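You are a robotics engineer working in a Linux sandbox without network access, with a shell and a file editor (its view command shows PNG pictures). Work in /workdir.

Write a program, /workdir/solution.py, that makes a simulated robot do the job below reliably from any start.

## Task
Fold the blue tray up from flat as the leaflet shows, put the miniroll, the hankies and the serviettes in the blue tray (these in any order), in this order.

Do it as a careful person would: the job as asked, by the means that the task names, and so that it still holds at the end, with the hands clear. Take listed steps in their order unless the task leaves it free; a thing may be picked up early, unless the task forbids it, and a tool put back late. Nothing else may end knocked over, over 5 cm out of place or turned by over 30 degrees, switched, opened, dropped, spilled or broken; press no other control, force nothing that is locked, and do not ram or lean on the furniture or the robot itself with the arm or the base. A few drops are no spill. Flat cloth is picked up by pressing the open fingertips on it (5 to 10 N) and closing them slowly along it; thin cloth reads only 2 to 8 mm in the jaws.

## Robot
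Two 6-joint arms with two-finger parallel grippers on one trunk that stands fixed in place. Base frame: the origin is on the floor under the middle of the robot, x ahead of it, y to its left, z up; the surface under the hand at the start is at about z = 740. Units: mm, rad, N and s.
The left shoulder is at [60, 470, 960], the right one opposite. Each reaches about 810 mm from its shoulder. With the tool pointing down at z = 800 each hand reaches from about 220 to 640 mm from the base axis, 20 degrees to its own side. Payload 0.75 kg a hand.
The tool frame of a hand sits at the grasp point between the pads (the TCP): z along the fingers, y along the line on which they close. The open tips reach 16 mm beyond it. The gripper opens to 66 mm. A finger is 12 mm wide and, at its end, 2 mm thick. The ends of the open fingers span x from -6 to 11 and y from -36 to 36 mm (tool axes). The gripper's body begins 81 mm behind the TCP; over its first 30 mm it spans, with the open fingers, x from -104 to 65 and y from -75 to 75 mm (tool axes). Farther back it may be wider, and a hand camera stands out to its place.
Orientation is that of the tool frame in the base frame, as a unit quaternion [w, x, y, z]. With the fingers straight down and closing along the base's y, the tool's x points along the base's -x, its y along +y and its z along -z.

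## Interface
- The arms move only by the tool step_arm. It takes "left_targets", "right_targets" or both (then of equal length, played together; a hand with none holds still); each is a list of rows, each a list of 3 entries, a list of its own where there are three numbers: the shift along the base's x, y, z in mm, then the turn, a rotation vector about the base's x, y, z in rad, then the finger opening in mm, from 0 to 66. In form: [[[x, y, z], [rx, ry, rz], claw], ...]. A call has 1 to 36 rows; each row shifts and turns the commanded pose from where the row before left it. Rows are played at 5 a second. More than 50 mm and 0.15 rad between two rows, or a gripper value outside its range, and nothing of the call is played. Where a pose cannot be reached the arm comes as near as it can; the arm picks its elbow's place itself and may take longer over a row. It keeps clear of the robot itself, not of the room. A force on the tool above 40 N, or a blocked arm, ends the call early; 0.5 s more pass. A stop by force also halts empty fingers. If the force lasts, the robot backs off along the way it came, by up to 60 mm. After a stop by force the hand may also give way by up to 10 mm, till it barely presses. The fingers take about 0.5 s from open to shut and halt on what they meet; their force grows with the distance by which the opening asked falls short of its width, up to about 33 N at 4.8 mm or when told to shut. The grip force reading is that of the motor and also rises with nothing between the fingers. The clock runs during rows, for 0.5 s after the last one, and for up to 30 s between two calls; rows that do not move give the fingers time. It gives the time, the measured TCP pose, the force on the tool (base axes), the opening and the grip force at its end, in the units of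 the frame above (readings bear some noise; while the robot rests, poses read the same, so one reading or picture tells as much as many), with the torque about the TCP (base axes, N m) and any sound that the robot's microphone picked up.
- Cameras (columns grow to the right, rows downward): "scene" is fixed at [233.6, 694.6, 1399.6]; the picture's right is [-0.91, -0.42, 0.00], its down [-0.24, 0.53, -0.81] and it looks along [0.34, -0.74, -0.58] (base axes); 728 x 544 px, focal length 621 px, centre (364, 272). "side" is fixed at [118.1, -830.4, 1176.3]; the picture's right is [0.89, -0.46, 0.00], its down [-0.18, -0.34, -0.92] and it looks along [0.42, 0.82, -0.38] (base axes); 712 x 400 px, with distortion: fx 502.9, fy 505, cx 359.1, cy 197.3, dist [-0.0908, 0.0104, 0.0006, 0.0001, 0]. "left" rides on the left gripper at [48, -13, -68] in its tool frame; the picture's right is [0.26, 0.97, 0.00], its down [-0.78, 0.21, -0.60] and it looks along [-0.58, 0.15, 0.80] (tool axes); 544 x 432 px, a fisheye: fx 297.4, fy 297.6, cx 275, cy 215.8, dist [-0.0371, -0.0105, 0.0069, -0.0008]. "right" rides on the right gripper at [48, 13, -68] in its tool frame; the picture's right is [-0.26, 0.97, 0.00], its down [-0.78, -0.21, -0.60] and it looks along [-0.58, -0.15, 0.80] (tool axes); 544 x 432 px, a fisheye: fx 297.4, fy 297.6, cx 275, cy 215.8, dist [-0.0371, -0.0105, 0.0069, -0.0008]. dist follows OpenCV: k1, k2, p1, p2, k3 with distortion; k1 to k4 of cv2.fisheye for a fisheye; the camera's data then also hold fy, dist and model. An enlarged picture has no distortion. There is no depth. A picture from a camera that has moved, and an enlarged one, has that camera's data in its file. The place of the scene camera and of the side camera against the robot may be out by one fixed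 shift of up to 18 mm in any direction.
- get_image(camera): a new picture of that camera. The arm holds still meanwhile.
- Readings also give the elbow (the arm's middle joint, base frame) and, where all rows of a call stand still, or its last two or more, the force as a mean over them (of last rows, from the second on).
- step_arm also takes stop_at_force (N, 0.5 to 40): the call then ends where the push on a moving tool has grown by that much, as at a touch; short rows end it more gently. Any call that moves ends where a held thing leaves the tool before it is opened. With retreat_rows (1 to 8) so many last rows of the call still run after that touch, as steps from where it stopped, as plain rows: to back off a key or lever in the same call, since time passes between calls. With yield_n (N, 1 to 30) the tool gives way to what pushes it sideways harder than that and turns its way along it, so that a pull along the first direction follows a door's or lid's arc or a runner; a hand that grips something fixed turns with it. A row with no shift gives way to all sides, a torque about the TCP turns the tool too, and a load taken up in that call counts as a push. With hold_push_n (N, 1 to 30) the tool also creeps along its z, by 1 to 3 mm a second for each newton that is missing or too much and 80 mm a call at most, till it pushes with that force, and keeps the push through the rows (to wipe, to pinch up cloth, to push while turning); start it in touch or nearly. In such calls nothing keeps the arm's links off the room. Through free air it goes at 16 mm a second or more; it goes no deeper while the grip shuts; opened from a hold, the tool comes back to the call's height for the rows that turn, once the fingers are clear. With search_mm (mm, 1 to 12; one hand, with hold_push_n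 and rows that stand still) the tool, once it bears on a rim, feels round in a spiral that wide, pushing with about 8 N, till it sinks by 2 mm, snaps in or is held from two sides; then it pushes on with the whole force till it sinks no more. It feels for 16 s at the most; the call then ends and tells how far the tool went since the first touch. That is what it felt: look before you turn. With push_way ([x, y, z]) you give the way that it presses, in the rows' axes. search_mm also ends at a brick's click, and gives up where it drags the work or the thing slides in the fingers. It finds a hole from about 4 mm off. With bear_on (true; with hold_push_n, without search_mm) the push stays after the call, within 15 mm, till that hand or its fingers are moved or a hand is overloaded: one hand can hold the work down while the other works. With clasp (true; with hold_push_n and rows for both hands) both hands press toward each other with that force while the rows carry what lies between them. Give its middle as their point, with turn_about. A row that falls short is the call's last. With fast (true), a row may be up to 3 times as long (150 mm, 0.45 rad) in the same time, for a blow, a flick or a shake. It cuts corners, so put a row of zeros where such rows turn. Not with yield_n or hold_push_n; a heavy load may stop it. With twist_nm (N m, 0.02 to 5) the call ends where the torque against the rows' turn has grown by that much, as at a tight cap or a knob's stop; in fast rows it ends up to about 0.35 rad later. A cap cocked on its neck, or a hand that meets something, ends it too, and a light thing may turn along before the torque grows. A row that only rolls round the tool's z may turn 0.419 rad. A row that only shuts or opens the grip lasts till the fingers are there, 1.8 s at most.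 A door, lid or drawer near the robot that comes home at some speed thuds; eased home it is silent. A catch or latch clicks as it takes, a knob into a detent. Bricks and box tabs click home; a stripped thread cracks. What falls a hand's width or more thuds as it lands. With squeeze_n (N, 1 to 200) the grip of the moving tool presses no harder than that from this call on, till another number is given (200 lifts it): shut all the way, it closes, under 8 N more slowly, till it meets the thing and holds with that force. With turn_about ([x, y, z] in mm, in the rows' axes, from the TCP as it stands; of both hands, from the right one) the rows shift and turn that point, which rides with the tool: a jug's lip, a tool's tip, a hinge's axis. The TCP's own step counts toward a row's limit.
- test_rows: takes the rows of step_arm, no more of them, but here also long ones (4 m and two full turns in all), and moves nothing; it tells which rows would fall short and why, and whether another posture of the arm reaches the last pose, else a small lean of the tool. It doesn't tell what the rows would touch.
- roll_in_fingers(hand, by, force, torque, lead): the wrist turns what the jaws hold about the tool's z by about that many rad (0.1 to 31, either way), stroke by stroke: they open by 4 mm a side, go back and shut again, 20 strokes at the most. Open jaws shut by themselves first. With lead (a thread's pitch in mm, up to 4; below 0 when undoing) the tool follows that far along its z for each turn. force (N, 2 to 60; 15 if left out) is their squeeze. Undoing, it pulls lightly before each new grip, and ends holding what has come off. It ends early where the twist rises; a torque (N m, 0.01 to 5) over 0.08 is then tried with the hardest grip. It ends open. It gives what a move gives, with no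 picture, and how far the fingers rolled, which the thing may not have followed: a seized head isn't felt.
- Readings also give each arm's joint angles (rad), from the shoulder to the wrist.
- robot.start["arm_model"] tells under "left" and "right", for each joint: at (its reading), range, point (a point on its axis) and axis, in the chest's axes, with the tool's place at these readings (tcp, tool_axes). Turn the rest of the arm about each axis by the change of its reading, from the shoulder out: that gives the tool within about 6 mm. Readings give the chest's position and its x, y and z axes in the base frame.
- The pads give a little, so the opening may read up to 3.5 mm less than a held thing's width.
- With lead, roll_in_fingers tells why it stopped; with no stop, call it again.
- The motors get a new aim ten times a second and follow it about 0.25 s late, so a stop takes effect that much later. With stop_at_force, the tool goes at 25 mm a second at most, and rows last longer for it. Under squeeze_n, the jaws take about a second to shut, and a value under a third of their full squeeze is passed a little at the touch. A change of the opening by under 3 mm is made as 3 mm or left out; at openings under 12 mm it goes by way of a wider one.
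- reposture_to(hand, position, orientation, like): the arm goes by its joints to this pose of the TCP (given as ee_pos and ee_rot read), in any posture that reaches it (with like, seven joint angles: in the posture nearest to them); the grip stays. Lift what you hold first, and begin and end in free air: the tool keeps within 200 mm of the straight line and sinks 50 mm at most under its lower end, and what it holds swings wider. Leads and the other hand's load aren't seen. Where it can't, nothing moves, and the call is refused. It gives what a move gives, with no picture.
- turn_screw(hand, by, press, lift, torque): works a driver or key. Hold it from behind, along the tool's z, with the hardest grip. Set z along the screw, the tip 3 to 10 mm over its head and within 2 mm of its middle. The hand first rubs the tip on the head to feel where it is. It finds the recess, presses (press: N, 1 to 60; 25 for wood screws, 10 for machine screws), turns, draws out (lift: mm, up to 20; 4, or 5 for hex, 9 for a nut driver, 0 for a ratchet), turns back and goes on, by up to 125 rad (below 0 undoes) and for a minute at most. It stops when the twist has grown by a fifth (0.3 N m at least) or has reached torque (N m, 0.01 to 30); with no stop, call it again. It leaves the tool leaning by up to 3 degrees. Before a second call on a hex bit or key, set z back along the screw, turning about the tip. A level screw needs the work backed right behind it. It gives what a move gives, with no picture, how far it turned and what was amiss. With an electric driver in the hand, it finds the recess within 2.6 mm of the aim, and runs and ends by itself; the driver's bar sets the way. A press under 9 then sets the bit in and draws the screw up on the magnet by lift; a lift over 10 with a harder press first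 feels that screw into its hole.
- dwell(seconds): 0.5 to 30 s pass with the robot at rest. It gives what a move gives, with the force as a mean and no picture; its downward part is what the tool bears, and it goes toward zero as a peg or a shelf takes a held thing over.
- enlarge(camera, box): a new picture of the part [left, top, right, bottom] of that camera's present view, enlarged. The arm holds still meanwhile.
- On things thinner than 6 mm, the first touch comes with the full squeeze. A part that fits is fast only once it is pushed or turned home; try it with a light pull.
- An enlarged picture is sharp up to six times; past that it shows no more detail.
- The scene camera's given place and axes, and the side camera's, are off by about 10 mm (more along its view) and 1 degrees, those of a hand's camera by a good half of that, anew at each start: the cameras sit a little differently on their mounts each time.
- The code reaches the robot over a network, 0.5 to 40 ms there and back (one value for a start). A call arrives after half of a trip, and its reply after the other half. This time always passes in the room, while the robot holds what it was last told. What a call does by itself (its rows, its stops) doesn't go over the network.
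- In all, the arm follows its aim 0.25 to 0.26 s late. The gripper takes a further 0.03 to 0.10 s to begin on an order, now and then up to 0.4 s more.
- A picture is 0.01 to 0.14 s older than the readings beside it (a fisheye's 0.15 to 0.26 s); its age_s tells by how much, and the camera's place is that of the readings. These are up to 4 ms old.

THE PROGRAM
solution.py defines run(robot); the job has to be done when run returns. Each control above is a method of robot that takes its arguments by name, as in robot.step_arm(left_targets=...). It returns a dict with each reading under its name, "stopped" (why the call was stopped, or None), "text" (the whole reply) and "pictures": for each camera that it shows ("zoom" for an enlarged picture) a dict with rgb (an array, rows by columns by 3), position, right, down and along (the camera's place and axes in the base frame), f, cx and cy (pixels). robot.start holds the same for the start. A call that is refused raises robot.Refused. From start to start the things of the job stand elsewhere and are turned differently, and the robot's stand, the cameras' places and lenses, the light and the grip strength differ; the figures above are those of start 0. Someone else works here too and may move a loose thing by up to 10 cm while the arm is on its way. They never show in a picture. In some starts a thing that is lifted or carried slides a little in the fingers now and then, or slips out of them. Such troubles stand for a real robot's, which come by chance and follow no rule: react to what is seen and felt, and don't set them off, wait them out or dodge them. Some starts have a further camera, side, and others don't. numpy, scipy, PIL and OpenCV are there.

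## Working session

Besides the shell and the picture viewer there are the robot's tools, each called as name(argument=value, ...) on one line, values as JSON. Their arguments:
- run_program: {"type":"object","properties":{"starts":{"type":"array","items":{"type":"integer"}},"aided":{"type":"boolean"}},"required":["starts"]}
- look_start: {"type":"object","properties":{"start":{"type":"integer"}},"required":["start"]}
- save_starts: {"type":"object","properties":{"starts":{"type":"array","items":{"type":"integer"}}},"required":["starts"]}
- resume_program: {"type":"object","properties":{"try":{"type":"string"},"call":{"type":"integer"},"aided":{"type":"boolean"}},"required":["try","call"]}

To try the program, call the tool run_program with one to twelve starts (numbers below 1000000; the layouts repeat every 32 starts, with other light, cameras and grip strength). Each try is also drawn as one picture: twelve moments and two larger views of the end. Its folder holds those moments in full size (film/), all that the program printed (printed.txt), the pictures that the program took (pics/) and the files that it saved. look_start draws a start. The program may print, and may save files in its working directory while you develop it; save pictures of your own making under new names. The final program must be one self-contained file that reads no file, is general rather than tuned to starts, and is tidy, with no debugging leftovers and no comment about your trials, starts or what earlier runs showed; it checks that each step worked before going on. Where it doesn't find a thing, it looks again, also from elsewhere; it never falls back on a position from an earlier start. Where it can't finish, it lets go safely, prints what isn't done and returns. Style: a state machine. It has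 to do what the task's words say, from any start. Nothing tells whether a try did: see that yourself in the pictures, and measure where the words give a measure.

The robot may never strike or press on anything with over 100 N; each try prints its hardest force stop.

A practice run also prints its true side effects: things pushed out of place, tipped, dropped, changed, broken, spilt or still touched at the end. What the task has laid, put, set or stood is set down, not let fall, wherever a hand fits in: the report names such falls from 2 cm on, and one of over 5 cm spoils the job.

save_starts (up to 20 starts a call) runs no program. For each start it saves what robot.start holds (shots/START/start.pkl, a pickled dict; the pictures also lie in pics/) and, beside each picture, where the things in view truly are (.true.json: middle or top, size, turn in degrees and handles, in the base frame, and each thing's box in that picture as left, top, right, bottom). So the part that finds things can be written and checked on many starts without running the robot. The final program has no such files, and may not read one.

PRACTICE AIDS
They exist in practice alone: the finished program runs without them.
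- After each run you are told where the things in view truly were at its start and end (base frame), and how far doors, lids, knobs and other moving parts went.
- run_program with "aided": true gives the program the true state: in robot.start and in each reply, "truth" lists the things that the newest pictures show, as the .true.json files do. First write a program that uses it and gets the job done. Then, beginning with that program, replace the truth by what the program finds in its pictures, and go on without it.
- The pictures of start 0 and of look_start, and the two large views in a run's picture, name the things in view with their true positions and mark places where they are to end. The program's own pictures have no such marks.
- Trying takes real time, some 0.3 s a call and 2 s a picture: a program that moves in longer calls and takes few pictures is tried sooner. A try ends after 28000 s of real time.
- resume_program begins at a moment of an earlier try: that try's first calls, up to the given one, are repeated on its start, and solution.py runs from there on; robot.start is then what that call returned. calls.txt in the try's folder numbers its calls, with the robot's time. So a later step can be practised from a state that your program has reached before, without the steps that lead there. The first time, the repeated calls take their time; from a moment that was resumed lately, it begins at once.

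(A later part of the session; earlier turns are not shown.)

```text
truly, at the end (base frame, mm): blue tray middle [376.0, -45.0, 741.0], turned -88.0 degrees; miniroll middle [375.0, 17.0, 792.0], turned 115.0 degrees; blue tray inside top [380.0, -44.0, 743.0], turned -88.0 degrees; hankies middle [378.0, -43.0, 756.0], turned -178.0 degrees; serviettes middle [380.0, -116.0, 761.0], turned -177.0 degrees; blue tray left wall top middle [373.0, 61.0, 805.0], turned to 83.8 degrees (shut 90.0, open 0.0); blue tray right wall top middle [379.0, -150.0, 805.0], turned to 82.5 degrees (shut 90.0, open 0.0); blue tray right front ear middle [342.0, -151.0, 772.0], turned to 89.6 degrees (shut 90.0, open 0.0); blue tray left front ear middle [336.0, 59.0, 772.0], turned to 89.6 degrees (shut 90.0, open 0.0); blue tray left outer wall middle [373.0, 64.0, 773.0], turned to 89.6 degrees (shut 90.0, open 0.0); blue tray right outer wall middle [379.0, -153.0, 773.0], turned to 89.6 degrees (shut 90.0, open 0.0); blue tray left inner wall middle [373.0, 57.0, 774.0], turned to 95.5 degrees (shut 90.0, open 0.0); blue tray right inner wall middle [379.0, -146.0, 774.0], turned to 96.8 degrees (shut 90.0, open 0.0); blue tray left back ear middle [410.0, 62.0, 772.0], turned to 89.6 degrees (shut 90.0, open 0.0); blue tray right back ear middle [416.0, -149.0, 772.0], turned to 89.6 degrees (shut 90.0, open 0.0); blue tray front wall middle [309.0, -46.0, 773.0], turned to 89.3 degrees (shut 90.0, open 0.0)
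truly, parts that move: blue tray right inner wall turns from 90 (shut) to 0 (open) degrees: 0 at the start, 0 to 110.7 on the way, 96.8 at the end; blue tray left front ear turns from 90 (shut) to 0 (open) degrees: 0 at the start, -52.9 to 155.5 on the way, 89.6 at the end; blue tray right wall top turns from 90 (shut) to 0 (open) degrees: 0 at the start, -0.8 to 99.2 on the way, 82.5 at the end; blue tray front wall turns from 90 (shut) to 0 (open) degrees: 0 at the start, 0 to 153.3 on the way, 89.3 at the end; blue tray right outer wall turns from 90 (shut) to 0 (open) degrees: 0 at the start, -0.1 to 90.5 on the way, 89.6 at the end; blue tray right front ear turns from 90 (shut) to 0 (open) degrees: 0 at the start, -52.9 to 154 on the way, 89.6 at the end; blue tray right back ear turns from 90 (shut) to 0 (open) degrees: 0 at the start, -68.5 to 159.5 on the way, 89.6 at the end; blue tray left outer wall turns from 90 (shut) to 0 (open) degrees: 0 at the start, -0.1 to 90.5 on the way, 89.6 at the end
The tray is folded; the miniroll, the hankies and the serviettes are in it.

start 1006: the program ran to its end; ended at 584 s after 386 calls; force stops 0; side effects: none; picture: runs/074_start1006/film.png
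truly, at the start (base frame, mm): blue tray middle [345.0, -43.0, 741.0], turned -106.0 degrees; miniroll middle [329.0, 355.0, 789.0], turned 152.0 degrees; blue tray inside top [348.0, -44.0, 743.0], turned -106.0 degrees; hankies middle [695.0, -293.0, 753.0], turned 165.0 degrees; serviettes middle [448.0, -366.0, 758.0], turned 3.0 degrees; blue tray left front ear middle [288.0, 113.0, 741.0], turned to 0.0 degrees (shut 90.0, open 0.0); blue tray left outer wall middle [382.0, 92.0, 741.0], turned to 0.0 degrees (shut 90.0, open 0.0); blue tray right back ear middle [401.0, -199.0, 741.0], turned to 0.0 degrees (shut 90.0, open 0.0); blue tray left wall top middle [392.0, 126.0, 741.0], turned to 0.0 degrees (shut 90.0, open 0.0); blue tray right outer wall middle [307.0, -178.0, 741.0], turned to 0.0 degrees (shut 90.0, open 0.0); blue tray right wall top middle [298.0, -211.0, 741.0], turned to 0.0 degrees (shut 90.0, open 0.0); blue tray left inner wall middle [401.0, 159.0, 741.0], turned to 0.0 degrees (shut 90.0, open 0.0); blue tray right inner wall middle [288.0, -244.0, 741.0], turned to 0.0 degrees (shut 90.0, open 0.0); blue tray front wall middle [250.0, -16.0, 741.0], turned to 0.0 degrees (shut 90.0, open 0.0); blue tray left back ear middle [474.0, 61.0, 741.0], turned to 0.0 degrees (shut 90.0, open 0.0); blue tray back wall middle [439.0, -69.0, 741.0], turned to 0.0 degrees (shut 90.0, open 0.0)
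truly, at the end (base frame, mm): blue tray middle [403.0, -27.0, 741.0], turned -92.0 degrees; miniroll middle [408.0, 34.0, 792.0], turned 125.0 degrees; blue tray inside top [407.0, -27.0, 743.0], turned -92.0 degrees; hankies middle [408.0, -23.0, 756.0], turned 178.0 degrees; serviettes middle [390.0, -98.0, 761.0], turned 1.0 degrees; blue tray left wall top middle [406.0, 79.0, 805.0], turned to 82.9 degrees (shut 90.0, open 0.0); blue tray right wall top middle [400.0, -132.0, 805.0], turned to 82.2 degrees (shut 90.0, open 0.0); blue tray left front ear middle [369.0, 80.0, 772.0], turned to 89.6 degrees (shut 90.0, open 0.0); blue tray left outer wall middle [406.0, 82.0, 773.0], turned to 89.6 degrees (shut 90.0, open 0.0); blue tray right outer wall middle [400.0, -135.0, 773.0], turned to 89.6 degrees (shut 90.0, open 0.0); blue tray left inner wall middle [406.0, 75.0, 774.0], turned to 96.4 degrees (shut 90.0, open 0.0); blue tray right inner wall middle [400.0, -128.0, 774.0], turned to 97.0 degrees (shut 90.0, open 0.0); blue tray left back ear middle [443.0, 78.0, 772.0], turned to 89.6 degrees (shut 90.0, open 0.0); blue tray right back ear middle [437.0, -133.0, 772.0], turned to 89.6 degrees (shut 90.0, open 0.0); blue tray front wall middle [336.0, -25.0, 773.0], turned to 89.3 degrees (shut 90.0, open 0.0); blue tray back wall middle [470.0, -28.0, 773.0], turned to 89.3 degrees (shut 90.0, open 0.0)
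truly, parts that move: blue tray left front ear turns from 90 (shut) to 0 (open) degrees: 0 at the start, -29.4 to 156.3 on the way, 89.6 at the end; blue tray left outer wall turns from 90 (shut) to 0 (open) degrees: 0 at the start, -0.2 to 90.7 on the way, 89.6 at the end; blue tray right back ear turns from 90 (shut) to 0 (open) degrees: 0 at the start, -15.5 to 159.4 on the way, 89.6 at the end; blue tray left wall top turns from 90 (shut) to 0 (open) degrees: 0 at the start, -0.7 to 98.1 on the way, 82.9 at the end; blue tray right outer wall turns from 90 (shut) to 0 (open) degrees: 0 at the start, -0.1 to 90.4 on the way, 89.6 at the end; blue tray right wall top turns from 90 (shut) to 0 (open) degrees: 0 at the start, -0.7 to 98.4 on the way, 82.2 at the end; blue tray left inner wall turns from 90 (shut) to 0 (open) degrees: 0 at the start, 0 to 110.1 on the way, 96.4 at the end; blue tray right inner wall turns from 90 (shut) to 0 (open) degrees: 0 at the start, 0 to 108.3 on the way, 97 at the end
The tray is folded; the miniroll, the hankies and the serviettes are in it.

start 1007: the program ran to its end; ended at 562 s after 374 calls; force stops 0; side effects: none; picture: runs/074_start1007/film.png
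truly, at the start (base frame, mm): blue tray middle [452.0, -58.0, 741.0], turned -56.0 degrees; miniroll middle [604.0, 281.0, 789.0], turned 153.0 degrees; blue tray inside top [455.0, -56.0, 743.0], turned -56.0 degrees; hankies middle [424.0, -514.0, 753.0], turned -14.0 degrees; serviettes middle [447.0, -325.0, 758.0], turned -106.0 degrees; blue tray right front ear middle [447.0, -224.0, 741.0], turned to 0.0 degrees (shut 90.0, open 0.0); blue tray right inner wall middle [568.0, -231.0, 741.0], turned to 0.0 degrees (shut 90.0, open 0.0); blue tray right wall top middle [549.0, -203.0, 741.0], turned to 0.0 degrees (shut 90.0, open 0.0); blue tray left front ear middle [296.0, 0.0, 741.0], turned to 0.0 degrees (shut 90.0, open 0.0); blue tray right outer wall middle [530.0, -174.0, 741.0], turned to 0.0 degrees (shut 90.0, open 0.0); blue tray left wall top middle [354.0, 87.0, 741.0], turned to 0.0 degrees (shut 90.0, open 0.0); blue tray left inner wall middle [335.0, 116.0, 741.0], turned to 0.0 degrees (shut 90.0, open 0.0); blue tray left outer wall middle [373.0, 58.0, 741.0], turned to 0.0 degrees (shut 90.0, open 0.0); blue tray left back ear middle [457.0, 108.0, 741.0], turned to 0.0 degrees (shut 90.0, open 0.0); blue tray front wall middle [370.0, -113.0, 741.0], turned to 0.0 degrees (shut 90.0, open 0.0); blue tray right back ear middle [607.0, -116.0, 741.0], turned to 0.0 degrees (shut 90.0, open 0.0)
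truly, at the end (base frame, mm): blue tray middle [362.0, 0.0, 741.0], turned -84.0 degrees; miniroll middle [356.0, 67.0, 792.0], turned 118.0 degrees; blue tray inside top [366.0, 1.0, 743.0], turned -84.0 degrees; hankies middle [366.0, -53.0, 756.0], turned 3.0 degrees; serviettes middle [360.0, 11.0, 761.0], turned -173.0 degrees; blue tray right wall top middle [373.0, -104.0, 805.0], turned to 83.4 degrees (shut 90.0, open 0.0); blue tray left wall top middle [351.0, 105.0, 805.0], turned to 84.1 degrees (shut 90.0, open 0.0); blue tray right front ear middle [336.0, -108.0, 772.0], turned to 89.6 degrees (shut 90.0, open 0.0); blue tray left front ear middle [314.0, 101.0, 772.0], turned to 89.6 degrees (shut 90.0, open 0.0); blue tray right outer wall middle [373.0, -108.0, 773.0], turned to 89.6 degrees (shut 90.0, open 0.0); blue tray left outer wall middle [350.0, 108.0, 773.0], turned to 89.6 degrees (shut 90.0, open 0.0); blue tray right inner wall middle [373.0, -101.0, 774.0], turned to 95.9 degrees (shut 90.0, open 0.0); blue tray left inner wall middle [351.0, 101.0, 774.0], turned to 95.2 degrees (shut 90.0, open 0.0); blue tray right back ear middle [410.0, -100.0, 772.0], turned to 89.6 degrees (shut 90.0, open 0.0); blue tray left back ear middle [387.0, 109.0, 772.0], turned to 89.6 degrees (shut 90.0, open 0.0); blue tray front wall middle [295.0, -7.0, 773.0], turned to 89.4 degrees (shut 90.0, open 0.0)
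truly, parts that move: blue tray right front ear turns from 90 (shut) to 0 (open) degrees: 0 at the start, -51.9 to 152.7 on the way, 89.6 at the end; blue tray right inner wall turns from 90 (shut) to 0 (open) degrees: 0 at the start, 0 to 110.5 on the way, 95.9 at the end; blue tray right wall top turns from 90 (shut) to 0 (open) degrees: 0 at the start, -0.7 to 99.2 on the way, 83.4 at the end; blue tray left front ear turns from 90 (shut) to 0 (open) degrees: 0 at the start, -51.9 to 159 on the way, 89.6 at the end; blue tray right outer wall turns from 90 (shut) to 0 (open) degrees: 0 at the start, -0.2 to 90.5 on the way, 89.6 at the end; blue tray left wall top turns from 90 (shut) to 0 (open) degrees: 0 at the start, -0.6 to 98.6 on the way, 84.1 at the end; blue tray left inner wall turns from 90 (shut) to 0 (open) degrees: 0 at the start, 0 to 110.4 on the way, 95.2 at the end; blue tray left outer wall turns from 90 (shut) to 0 (open) degrees: 0 at the start, -0.1 to 90.5 on the way, 89.6 at the end
The tray is folded; the miniroll, the hankies and the serviettes are in it.

start 1008: the program ran to its end; ended at 607 s after 401 calls; force stops 0; side effects: none; picture: runs/074_start1008/film.png
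truly, at the start (base frame, mm): blue tray middle [438.0, -18.0, 741.0], turned -68.0 degrees; miniroll middle [563.0, 285.0, 789.0], turned 163.0 degrees; blue tray inside top [442.0, -17.0, 743.0], turned -68.0 degrees; hankies middle [614.0, -427.0, 753.0], turned -148.0 degrees; serviettes middle [413.0, -302.0, 758.0], turned 163.0 degrees; blue tray right front ear middle [399.0, -179.0, 741.0], turned to 0.0 degrees (shut 90.0, open 0.0); blue tray right outer wall middle [490.0, -148.0, 741.0], turned to 0.0 degrees (shut 90.0, open 0.0); blue tray front wall middle [347.0, -55.0, 741.0], turned to 0.0 degrees (shut 90.0, open 0.0); blue tray right wall top middle [503.0, -181.0, 741.0], turned to 0.0 degrees (shut 90.0, open 0.0); blue tray right inner wall middle [516.0, -212.0, 741.0], turned to 0.0 degrees (shut 90.0, open 0.0); blue tray left front ear middle [298.0, 71.0, 741.0], turned to 0.0 degrees (shut 90.0, open 0.0); blue tray left outer wall middle [386.0, 112.0, 741.0], turned to 0.0 degrees (shut 90.0, open 0.0); blue tray left wall top middle [373.0, 144.0, 741.0], turned to 0.0 degrees (shut 90.0, open 0.0); blue tray left inner wall middle [360.0, 176.0, 741.0], turned to 0.0 degrees (shut 90.0, open 0.0); blue tray left back ear middle [478.0, 143.0, 741.0], turned to 0.0 degrees (shut 90.0, open 0.0); blue tray right back ear middle [578.0, -107.0, 741.0], turned to 0.0 degrees (shut 90.0, open 0.0)
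truly, at the end (base frame, mm): blue tray middle [400.0, -3.0, 741.0], turned -73.0 degrees; miniroll middle [381.0, 55.0, 792.0], turned 132.0 degrees; blue tray inside top [404.0, -2.0, 743.0], turned -73.0 degrees; hankies middle [399.0, 0.0, 756.0], turned -163.0 degrees; serviettes middle [422.0, -70.0, 761.0], turned -159.0 degrees; blue tray right wall top middle [432.0, -104.0, 805.0], turned to 82.5 degrees (shut 90.0, open 0.0); blue tray left wall top middle [369.0, 97.0, 805.0], turned to 84.3 degrees (shut 90.0, open 0.0); blue tray right front ear middle [396.0, -115.0, 772.0], turned to 89.6 degrees (shut 90.0, open 0.0); blue tray left front ear middle [334.0, 86.0, 772.0], turned to 89.6 degrees (shut 90.0, open 0.0); blue tray right outer wall middle [433.0, -107.0, 773.0], turned to 89.6 degrees (shut 90.0, open 0.0); blue tray left outer wall middle [368.0, 100.0, 773.0], turned to 89.6 degrees (shut 90.0, open 0.0); blue tray right inner wall middle [430.0, -100.0, 774.0], turned to 96.8 degrees (shut 90.0, open 0.0); blue tray left inner wall middle [370.0, 93.0, 774.0], turned to 95.0 degrees (shut 90.0, open 0.0); blue tray right back ear middle [467.0, -93.0, 772.0], turned to 89.6 degrees (shut 90.0, open 0.0); blue tray left back ear middle [404.0, 108.0, 772.0], turned to 89.6 degrees (shut 90.0, open 0.0); blue tray front wall middle [336.0, -23.0, 773.0], turned to 89.4 degrees (shut 90.0, open 0.0)
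truly, parts that move: blue tray right front ear turns from 90 (shut) to 0 (open) degrees: 0 at the start, -41.4 to 153.6 on the way, 89.6 at the end; blue tray right outer wall turns from 90 (shut) to 0 (open) degrees: 0 at the start, -0.1 to 90.5 on the way, 89.6 at the end; blue tray front wall turns from 90 (shut) to 0 (open) degrees: 0 at the start, 0 to 150.2 on the way, 89.4 at the end; blue tray right wall top turns from 90 (shut) to 0 (open) degrees: 0 at the start, -0.5 to 98.7 on the way, 82.5 at the end; blue tray right inner wall turns from 90 (shut) to 0 (open) degrees: 0 at the start, 0 to 109.8 on the way, 96.8 at the end; blue tray left front ear turns from 90 (shut) to 0 (open) degrees: 0 at the start, -41.4 to 154.9 on the way, 89.6 at the end; blue tray left outer wall turns from 90 (shut) to 0 (open) degrees: 0 at the start, -0.1 to 90.5 on the way, 89.6 at the end; blue tray left wall top turns from 90 (shut) to 0 (open) degrees: 0 at the start, -0.7 to 98.7 on the way, 84.3 at the end
The tray is folded; the miniroll, the hankies and the serviettes are in it.

start 1009: the program ran to its end; ended at 582 s after 381 calls; force stops 0; side effects: none; picture: runs/074_start1009/film.png
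truly, at the start (base frame, mm): blue tray middle [427.0, -16.0, 741.0], turned -104.0 degrees; miniroll middle [496.0, 332.0, 789.0], turned -109.0 degrees; blue tray inside top [430.0, -17.0, 743.0], turned -104.0 degrees; hankies middle [578.0, -409.0, 753.0], turned -67.0 degrees; serviettes middle [298.0, -332.0, 758.0], turned -175.0 degrees; blue tray right inner wall middle [376.0, -219.0, 741.0], turned to 0.0 degrees (shut 90.0, open 0.0); blue tray right wall top middle [384.0, -186.0, 741.0], turned to 0.0 degrees (shut 90.0, open 0.0); blue tray right outer wall middle [393.0, -152.0, 741.0], turned to 0.0 degrees (shut 90.0, open 0.0); blue tray right front ear middle [300.0, -124.0, 741.0], turned to 0.0 degrees (shut 90.0, open 0.0); blue tray left front ear middle [365.0, 138.0, 741.0], turned to 0.0 degrees (shut 90.0, open 0.0); blue tray right back ear middle [488.0, -171.0, 741.0], turned to 0.0 degrees (shut 90.0, open 0.0); blue tray front wall middle [331.0, 7.0, 741.0], turned to 0.0 degrees (shut 90.0, open 0.0); blue tray left outer wall middle [460.0, 119.0, 741.0], turned to 0.0 degrees (shut 90.0, open 0.0); blue tray left wall top middle [469.0, 153.0, 741.0], turned to 0.0 degrees (shut 90.0, open 0.0); blue tray left inner wall middle [477.0, 186.0, 741.0], turned to 0.0 degrees (shut 90.0, open 0.0); blue tray back wall middle [522.0, -40.0, 741.0], turned to 0.0 degrees (shut 90.0, open 0.0)
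truly, at the end (base frame, mm): blue tray middle [410.0, -5.0, 741.0], turned -82.0 degrees; miniroll middle [404.0, 56.0, 792.0], turned -141.0 degrees; blue tray inside top [414.0, -5.0, 743.0], turned -82.0 degrees; hankies middle [412.0, 0.0, 756.0], turned 8.0 degrees; serviettes middle [424.0, -73.0, 761.0], turned -167.0 degrees; blue tray right wall top middle [426.0, -109.0, 805.0], turned to 85.0 degrees (shut 90.0, open 0.0); blue tray left wall top middle [395.0, 99.0, 805.0], turned to 84.2 degrees (shut 90.0, open 0.0); blue tray right front ear middle [389.0, -115.0, 772.0], turned to 89.6 degrees (shut 90.0, open 0.0); blue tray left front ear middle [358.0, 93.0, 772.0], turned to 89.6 degrees (shut 90.0, open 0.0); blue tray right outer wall middle [426.0, -113.0, 773.0], turned to 89.6 degrees (shut 90.0, open 0.0); blue tray left outer wall middle [394.0, 102.0, 773.0], turned to 89.6 degrees (shut 90.0, open 0.0); blue tray right inner wall middle [425.0, -106.0, 774.0], turned to 94.3 degrees (shut 90.0, open 0.0); blue tray left inner wall middle [395.0, 95.0, 774.0], turned to 95.1 degrees (shut 90.0, open 0.0); blue tray right back ear middle [462.0, -104.0, 772.0], turned to 89.6 degrees (shut 90.0, open 0.0); blue tray left back ear middle [431.0, 104.0, 772.0], turned to 89.6 degrees (shut 90.0, open 0.0); blue tray front wall middle [344.0, -15.0, 773.0], turned to 89.3 degrees (shut 90.0, open 0.0)
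truly, parts that move: blue tray right inner wall turns from 90 (shut) to 0 (open) degrees: 0 at the start, 0 to 108.3 on the way, 94.3 at the end; blue tray right wall top turns from 90 (shut) to 0 (open) degrees: 0 at the start, -0.6 to 98.5 on the way, 85 at the end; blue tray right outer wall turns from 90 (shut) to 0 (open) degrees: 0 at the start, -0.1 to 90.5 on the way, 89.6 at the end; blue tray right front ear turns from 90 (shut) to 0 (open) degrees: 0 at the start, -34.4 to 155.1 on the way, 89.6 at the end; blue tray left front ear turns from 90 (shut) to 0 (open) degrees: 0 at the start, -34.4 to 156.2 on the way, 89.6 at the end; blue tray right back ear turns from 90 (shut) to 0 (open) degrees: 0 at the start, -55.4 to 158.7 on the way, 89.6 at the end; blue tray front wall turns from 90 (shut) to 0 (open) degrees: 0 at the start, 0 to 148.5 on the way, 89.3 at the end; blue tray left outer wall turns from 90 (shut) to 0 (open) degrees: 0 at the start, -0.2 to 90.5 on the way, 89.6 at the end
The tray is folded; the miniroll, the hankies and the serviettes are in it.

start 1010: the program ran to its end; ended at 588 s after 390 calls; force stops 0; side effects: none; picture: runs/074_start1010/film.png
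truly, at the start (base frame, mm): blue tray middle [476.0, -103.0, 741.0], turned -105.0 degrees; miniroll middle [526.0, 265.0, 789.0], turned 27.0 degrees; blue tray inside top [480.0, -104.0, 743.0], turned -105.0 degrees; hankies middle [649.0, -297.0, 753.0], turned -138.0 degrees; serviettes middle [478.0, -436.0, 758.0], turned -2.0 degrees; blue tray left front ear middle [418.0, 52.0, 741.0], turned to 0.0 degrees (shut 90.0, open 0.0); blue tray right front ear middle [347.0, -208.0, 741.0], turned to 0.0 degrees (shut 90.0, open 0.0); blue tray front wall middle [381.0, -78.0, 741.0], turned to 0.0 degrees (shut 90.0, open 0.0); blue tray right wall top middle [430.0, -272.0, 741.0], turned to 0.0 degrees (shut 90.0, open 0.0); blue tray right outer wall middle [440.0, -238.0, 741.0], turned to 0.0 degrees (shut 90.0, open 0.0); blue tray right inner wall middle [422.0, -305.0, 741.0], turned to 0.0 degrees (shut 90.0, open 0.0); blue tray left outer wall middle [512.0, 32.0, 741.0], turned to 0.0 degrees (shut 90.0, open 0.0); blue tray left wall top middle [521.0, 66.0, 741.0], turned to 0.0 degrees (shut 90.0, open 0.0); blue tray left inner wall middle [530.0, 99.0, 741.0], turned to 0.0 degrees (shut 90.0, open 0.0); blue tray right back ear middle [534.0, -258.0, 741.0], turned to 0.0 degrees (shut 90.0, open 0.0); blue tray left back ear middle [604.0, 2.0, 741.0], turned to 0.0 degrees (shut 90.0, open 0.0)
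truly, at the end (base frame, mm): blue tray middle [397.0, -33.0, 741.0], turned -88.0 degrees; miniroll middle [399.0, 29.0, 792.0], turned 0.0 degrees; blue tray inside top [401.0, -32.0, 743.0], turned -88.0 degrees; hankies middle [401.0, -30.0, 756.0], turned -178.0 degrees; serviettes middle [400.0, -106.0, 761.0], turned 2.0 degrees; blue tray left wall top middle [394.0, 73.0, 805.0], turned to 83.4 degrees (shut 90.0, open 0.0); blue tray right wall top middle [401.0, -138.0, 805.0], turned to 82.9 degrees (shut 90.0, open 0.0); blue tray left front ear middle [357.0, 71.0, 772.0], turned to 89.6 degrees (shut 90.0, open 0.0); blue tray right front ear middle [364.0, -139.0, 772.0], turned to 89.6 degrees (shut 90.0, open 0.0); blue tray left outer wall middle [394.0, 76.0, 773.0], turned to 89.6 degrees (shut 90.0, open 0.0); blue tray right outer wall middle [401.0, -141.0, 773.0], turned to 89.6 degrees (shut 90.0, open 0.0); blue tray left inner wall middle [394.0, 69.0, 774.0], turned to 95.9 degrees (shut 90.0, open 0.0); blue tray right inner wall middle [401.0, -134.0, 774.0], turned to 96.4 degrees (shut 90.0, open 0.0); blue tray left back ear middle [431.0, 74.0, 772.0], turned to 89.6 degrees (shut 90.0, open 0.0); blue tray right back ear middle [438.0, -137.0, 772.0], turned to 89.6 degrees (shut 90.0, open 0.0); blue tray front wall middle [331.0, -35.0, 773.0], turned to 89.3 degrees (shut 90.0, open 0.0)
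truly, parts that move: blue tray left front ear turns from 90 (shut) to 0 (open) degrees: 0 at the start, -35.4 to 153.6 on the way, 89.6 at the end; blue tray right front ear turns from 90 (shut) to 0 (open) degrees: 0 at the start, -35.4 to 157.5 on the way, 89.6 at the end; blue tray front wall turns from 90 (shut) to 0 (open) degrees: 0 at the start, 0 to 148.8 on the way, 89.3 at the end; blue tray right wall top turns from 90 (shut) to 0 (open) degrees: 0 at the start, -0.8 to 98.4 on the way, 82.9 at the end; blue tray right outer wall turns from 90 (shut) to 0 (open) degrees: 0 at the start, -0.1 to 90.5 on the way, 89.6 at the end; blue tray right inner wall turns from 90 (shut) to 0 (open) degrees: 0 at the start, 0 to 111 on the way, 96.4 at the end; blue tray left outer wall turns from 90 (shut) to 0 (open) degrees: 0 at the start, -0.2 to 90.5 on the way, 89.6 at the end; blue tray left wall top turns from 90 (shut) to 0 (open) degrees: 0 at the start, -0.5 to 99 on the way, 83.4 at the end
The tray is folded; the miniroll, the hankies and the serviettes are in it.

start 1011: the program ran to its end; ended at 648 s after 425 calls; force stops 1, the hardest at 40 N; side effects: none; picture: runs/074_start1011/film.png
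truly, at the start (base frame, mm): blue tray middle [412.0, 28.0, 741.0], turned -45.0 degrees; miniroll middle [384.0, 271.0, 789.0], turned 129.0 degrees; blue tray inside top [415.0, 30.0, 743.0], turned -45.0 degrees; hankies middle [470.0, -383.0, 753.0], turned -94.0 degrees; serviettes middle [377.0, -310.0, 758.0], turned -103.0 degrees; blue tray left outer wall middle [312.0, 126.0, 741.0], turned to 0.0 degrees (shut 90.0, open 0.0); blue tray left wall top middle [287.0, 150.0, 741.0], turned to 0.0 degrees (shut 90.0, open 0.0); blue tray left front ear middle [248.0, 53.0, 741.0], turned to 0.0 degrees (shut 90.0, open 0.0); blue tray left back ear middle [384.0, 191.0, 741.0], turned to 0.0 degrees (shut 90.0, open 0.0); blue tray left inner wall middle [263.0, 174.0, 741.0], turned to 0.0 degrees (shut 90.0, open 0.0); blue tray front wall middle [343.0, -42.0, 741.0], turned to 0.0 degrees (shut 90.0, open 0.0); blue tray back wall middle [481.0, 98.0, 741.0], turned to 0.0 degrees (shut 90.0, open 0.0); blue tray right front ear middle [440.0, -136.0, 741.0], turned to 0.0 degrees (shut 90.0, open 0.0); blue tray right outer wall middle [511.0, -71.0, 741.0], turned to 0.0 degrees (shut 90.0, open 0.0); blue tray right back ear middle [576.0, 2.0, 741.0], turned to 0.0 degrees (shut 90.0, open 0.0); blue tray right wall top middle [536.0, -95.0, 741.0], turned to 0.0 degrees (shut 90.0, open 0.0)
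truly, at the end (base frame, mm): blue tray middle [299.0, -6.0, 741.0], turned -90.0 degrees; miniroll middle [301.0, 56.0, 792.0], turned 101.0 degrees; blue tray inside top [303.0, -6.0, 743.0], turned -90.0 degrees; hankies middle [300.0, 0.0, 756.0], turned 180.0 degrees; serviettes middle [298.0, -75.0, 761.0], turned -178.0 degrees; blue tray left wall top middle [300.0, 100.0, 805.0], turned to 82.7 degrees (shut 90.0, open 0.0); blue tray right wall top middle [299.0, -111.0, 805.0], turned to 83.8 degrees (shut 90.0, open 0.0); blue tray left front ear middle [263.0, 100.0, 772.0], turned to 89.6 degrees (shut 90.0, open 0.0); blue tray right front ear middle [262.0, -111.0, 772.0], turned to 89.6 degrees (shut 90.0, open 0.0); blue tray left outer wall middle [300.0, 103.0, 773.0], turned to 89.6 degrees (shut 90.0, open 0.0); blue tray right outer wall middle [299.0, -114.0, 773.0], turned to 89.6 degrees (shut 90.0, open 0.0); blue tray left inner wall middle [300.0, 96.0, 774.0], turned to 96.6 degrees (shut 90.0, open 0.0); blue tray right inner wall middle [299.0, -107.0, 774.0], turned to 95.5 degrees (shut 90.0, open 0.0); blue tray left back ear middle [337.0, 99.0, 772.0], turned to 89.6 degrees (shut 90.0, open 0.0); blue tray right back ear middle [336.0, -111.0, 772.0], turned to 89.6 degrees (shut 90.0, open 0.0); blue tray front wall middle [232.0, -5.0, 773.0], turned to 89.3 degrees (shut 90.0, open 0.0)
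truly, parts that move: blue tray left outer wall turns from 90 (shut) to 0 (open) degrees: 0 at the start, -0.2 to 90.5 on the way, 89.6 at the end; blue tray left wall top turns from 90 (shut) to 0 (open) degrees: 0 at the start, -0.5 to 99.5 on the way, 82.7 at the end; blue tray left front ear turns from 90 (shut) to 0 (open) degrees: 0 at the start, -38.9 to 154.4 on the way, 89.6 at the end; blue tray left back ear turns from 90 (shut) to 0 (open) degrees: 0 at the start, -68.8 to 157.1 on the way, 89.6 at the end; blue tray left inner wall turns from 90 (shut) to 0 (open) degrees: 0 at the start, 0 to 107.9 on the way, 96.6 at the end; blue tray front wall turns from 90 (shut) to 0 (open) degrees: 0 at the start, 0 to 149.6 on the way, 89.3 at the end; blue tray back wall turns from 90 (shut) to 0 (open) degrees: 0 at the start, 0 to 158.2 on the way, 89.3 at the end; blue tray right front ear turns from 90 (shut) to 0 (open) degrees: 0 at the start, -38.9 to 153.1 on the way, 89.6 at the end
The tray is folded; the miniroll, the hankies and the serviettes are in it.
```

View /workdir/runs/074_start1011/film.png

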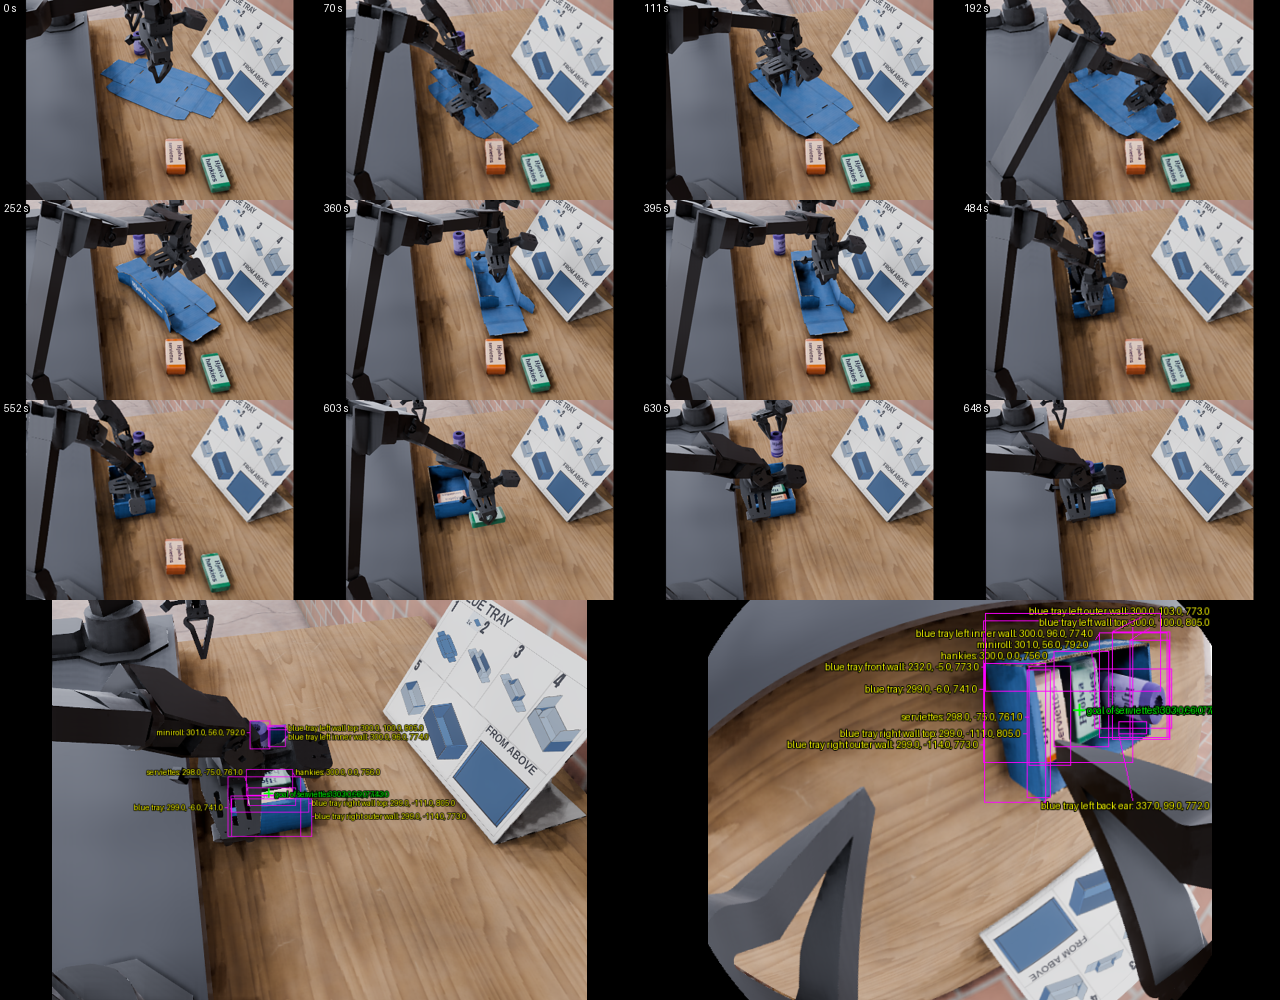

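```bash
cd /workdir && ls runs/074_start1011 runs/074_start1011/film && head -c 1500 runs/074_start1011/calls.txt && grep -n -i "stop\|left the tool\|thud" runs/074_start10*/calls.txt | cut -c1-260 | head -20
```

```text
runs/074_start1011:
calls.txt
film
film.png
pics
printed.txt
solution.py

runs/074_start1011/film:
00_0s.png
01_70s.png
02_111s.png
03_192s.png
04_252s.png
05_360s.png
06_395s.png
07_484s.png
08_552s.png
09_603s.png
10_630s.png
11_648s.png
1 2.5 s step_arm
2 2.6 s get_image
3 2.7 s get_image
4 2.7 s get_image
5 6.4 s step_arm
6 6.4 s get_image
7 6.5 s get_image
8 8.7 s step_arm
9 8.7 s get_image
10 8.8 s get_image
11 12.0 s step_arm
12 12.1 s get_image
13 12.1 s get_image
14 14.7 s step_arm
15 14.8 s get_image
16 14.8 s get_image
17 17.0 s step_arm
18 17.1 s get_image
19 17.1 s get_image
20 19.5 s step_arm
21 19.6 s get_image
22 19.6 s get_image
23 22.0 s step_arm
24 22.0 s get_image
25 22.1 s get_image
26 39.2 s step_arm
27 39.2 s get_image
28 39.3 s get_image
29 39.4 s get_image
30 40.8 s step_arm
31 42.8 s step_arm
32 46.9 s step_arm
33 49.3 s step_arm
34 49.3 s get_image
35 49.4 s get_image
36 49.5 s get_image
37 53.2 s step_arm
38 53.2 s get_image
39 53.3 s get_image
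40 53.4 s get_image
41 54.8 s step_arm
42 57.1 s step_arm
43 58.5 s step_arm
44 59.4 s step_arm
45 60.2 s step_arm
46 62.1 s step_arm
47 62.9 s step_arm
48 63.6 s step_arm
49 64.4 s step_arm
50 70.1 s step_arm
51 71.0 s step_arm
52 71.9 s step_arm
53 73.1 s step_arm
54 75.0 s step_arm
55 79.4 s step_arm
56 79.4 s get_image
57 79.5 s get_image
58 79.6 s get_image
59 84.3 s step_arm
60 84.3 s get_image
61 84.4 s get_image
62 84.5 s get_image
63 85.9 s step_arm
64 88.2 s step_arm
65 89.6 s step_arm
66 90.5 s step_arm
67 91.5 s step_arm
68 93.4 s step_arm
69 94.2 s step_arm
70 95.0 s step_arm
71 95.8 s step_arm
72 96.5 s step_arm
73 102.2 s step_arm
74 103.2 s step_arm
75 104.7 s step_arm
76 106.3 s step_arm
77 107.2 s step_arm
78 109.2 s step_arm
```

```bash
cd /workdir && cat > dev/sheet.py <<'E'
import sys,glob,re
from PIL import Image, ImageDraw
ds=sorted(glob.glob(f'runs/{sys.argv[1]}_start*'))
W,H=408,324
im=Image.new('RGB',(W*4,H*((len(ds)+3)//4)))
for i,d in enumerate(ds):
    ps=sorted(glob.glob(d+'/pics/*_left.png'),key=lambda p:int(re.findall(r'/(\d+)_left',p)[0]))
    t=Image.open(ps[int(sys.argv[2]) if len(sys.argv)>2 else -2]).convert('RGB').resize((W,H))
    ImageDraw.Draw(t).text((5,5),d[5:],fill='yellow')
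    im.paste(t,(i%4*W,i//4*H))
im.save('my/sheet_%s.png'%sys.argv[1])
E
python3 dev/sheet.py 074; cat runs/074_start1011/printed.txt | tail -5
```

```text
The tray is folded; the miniroll, the hankies and the serviettes are in it.
```

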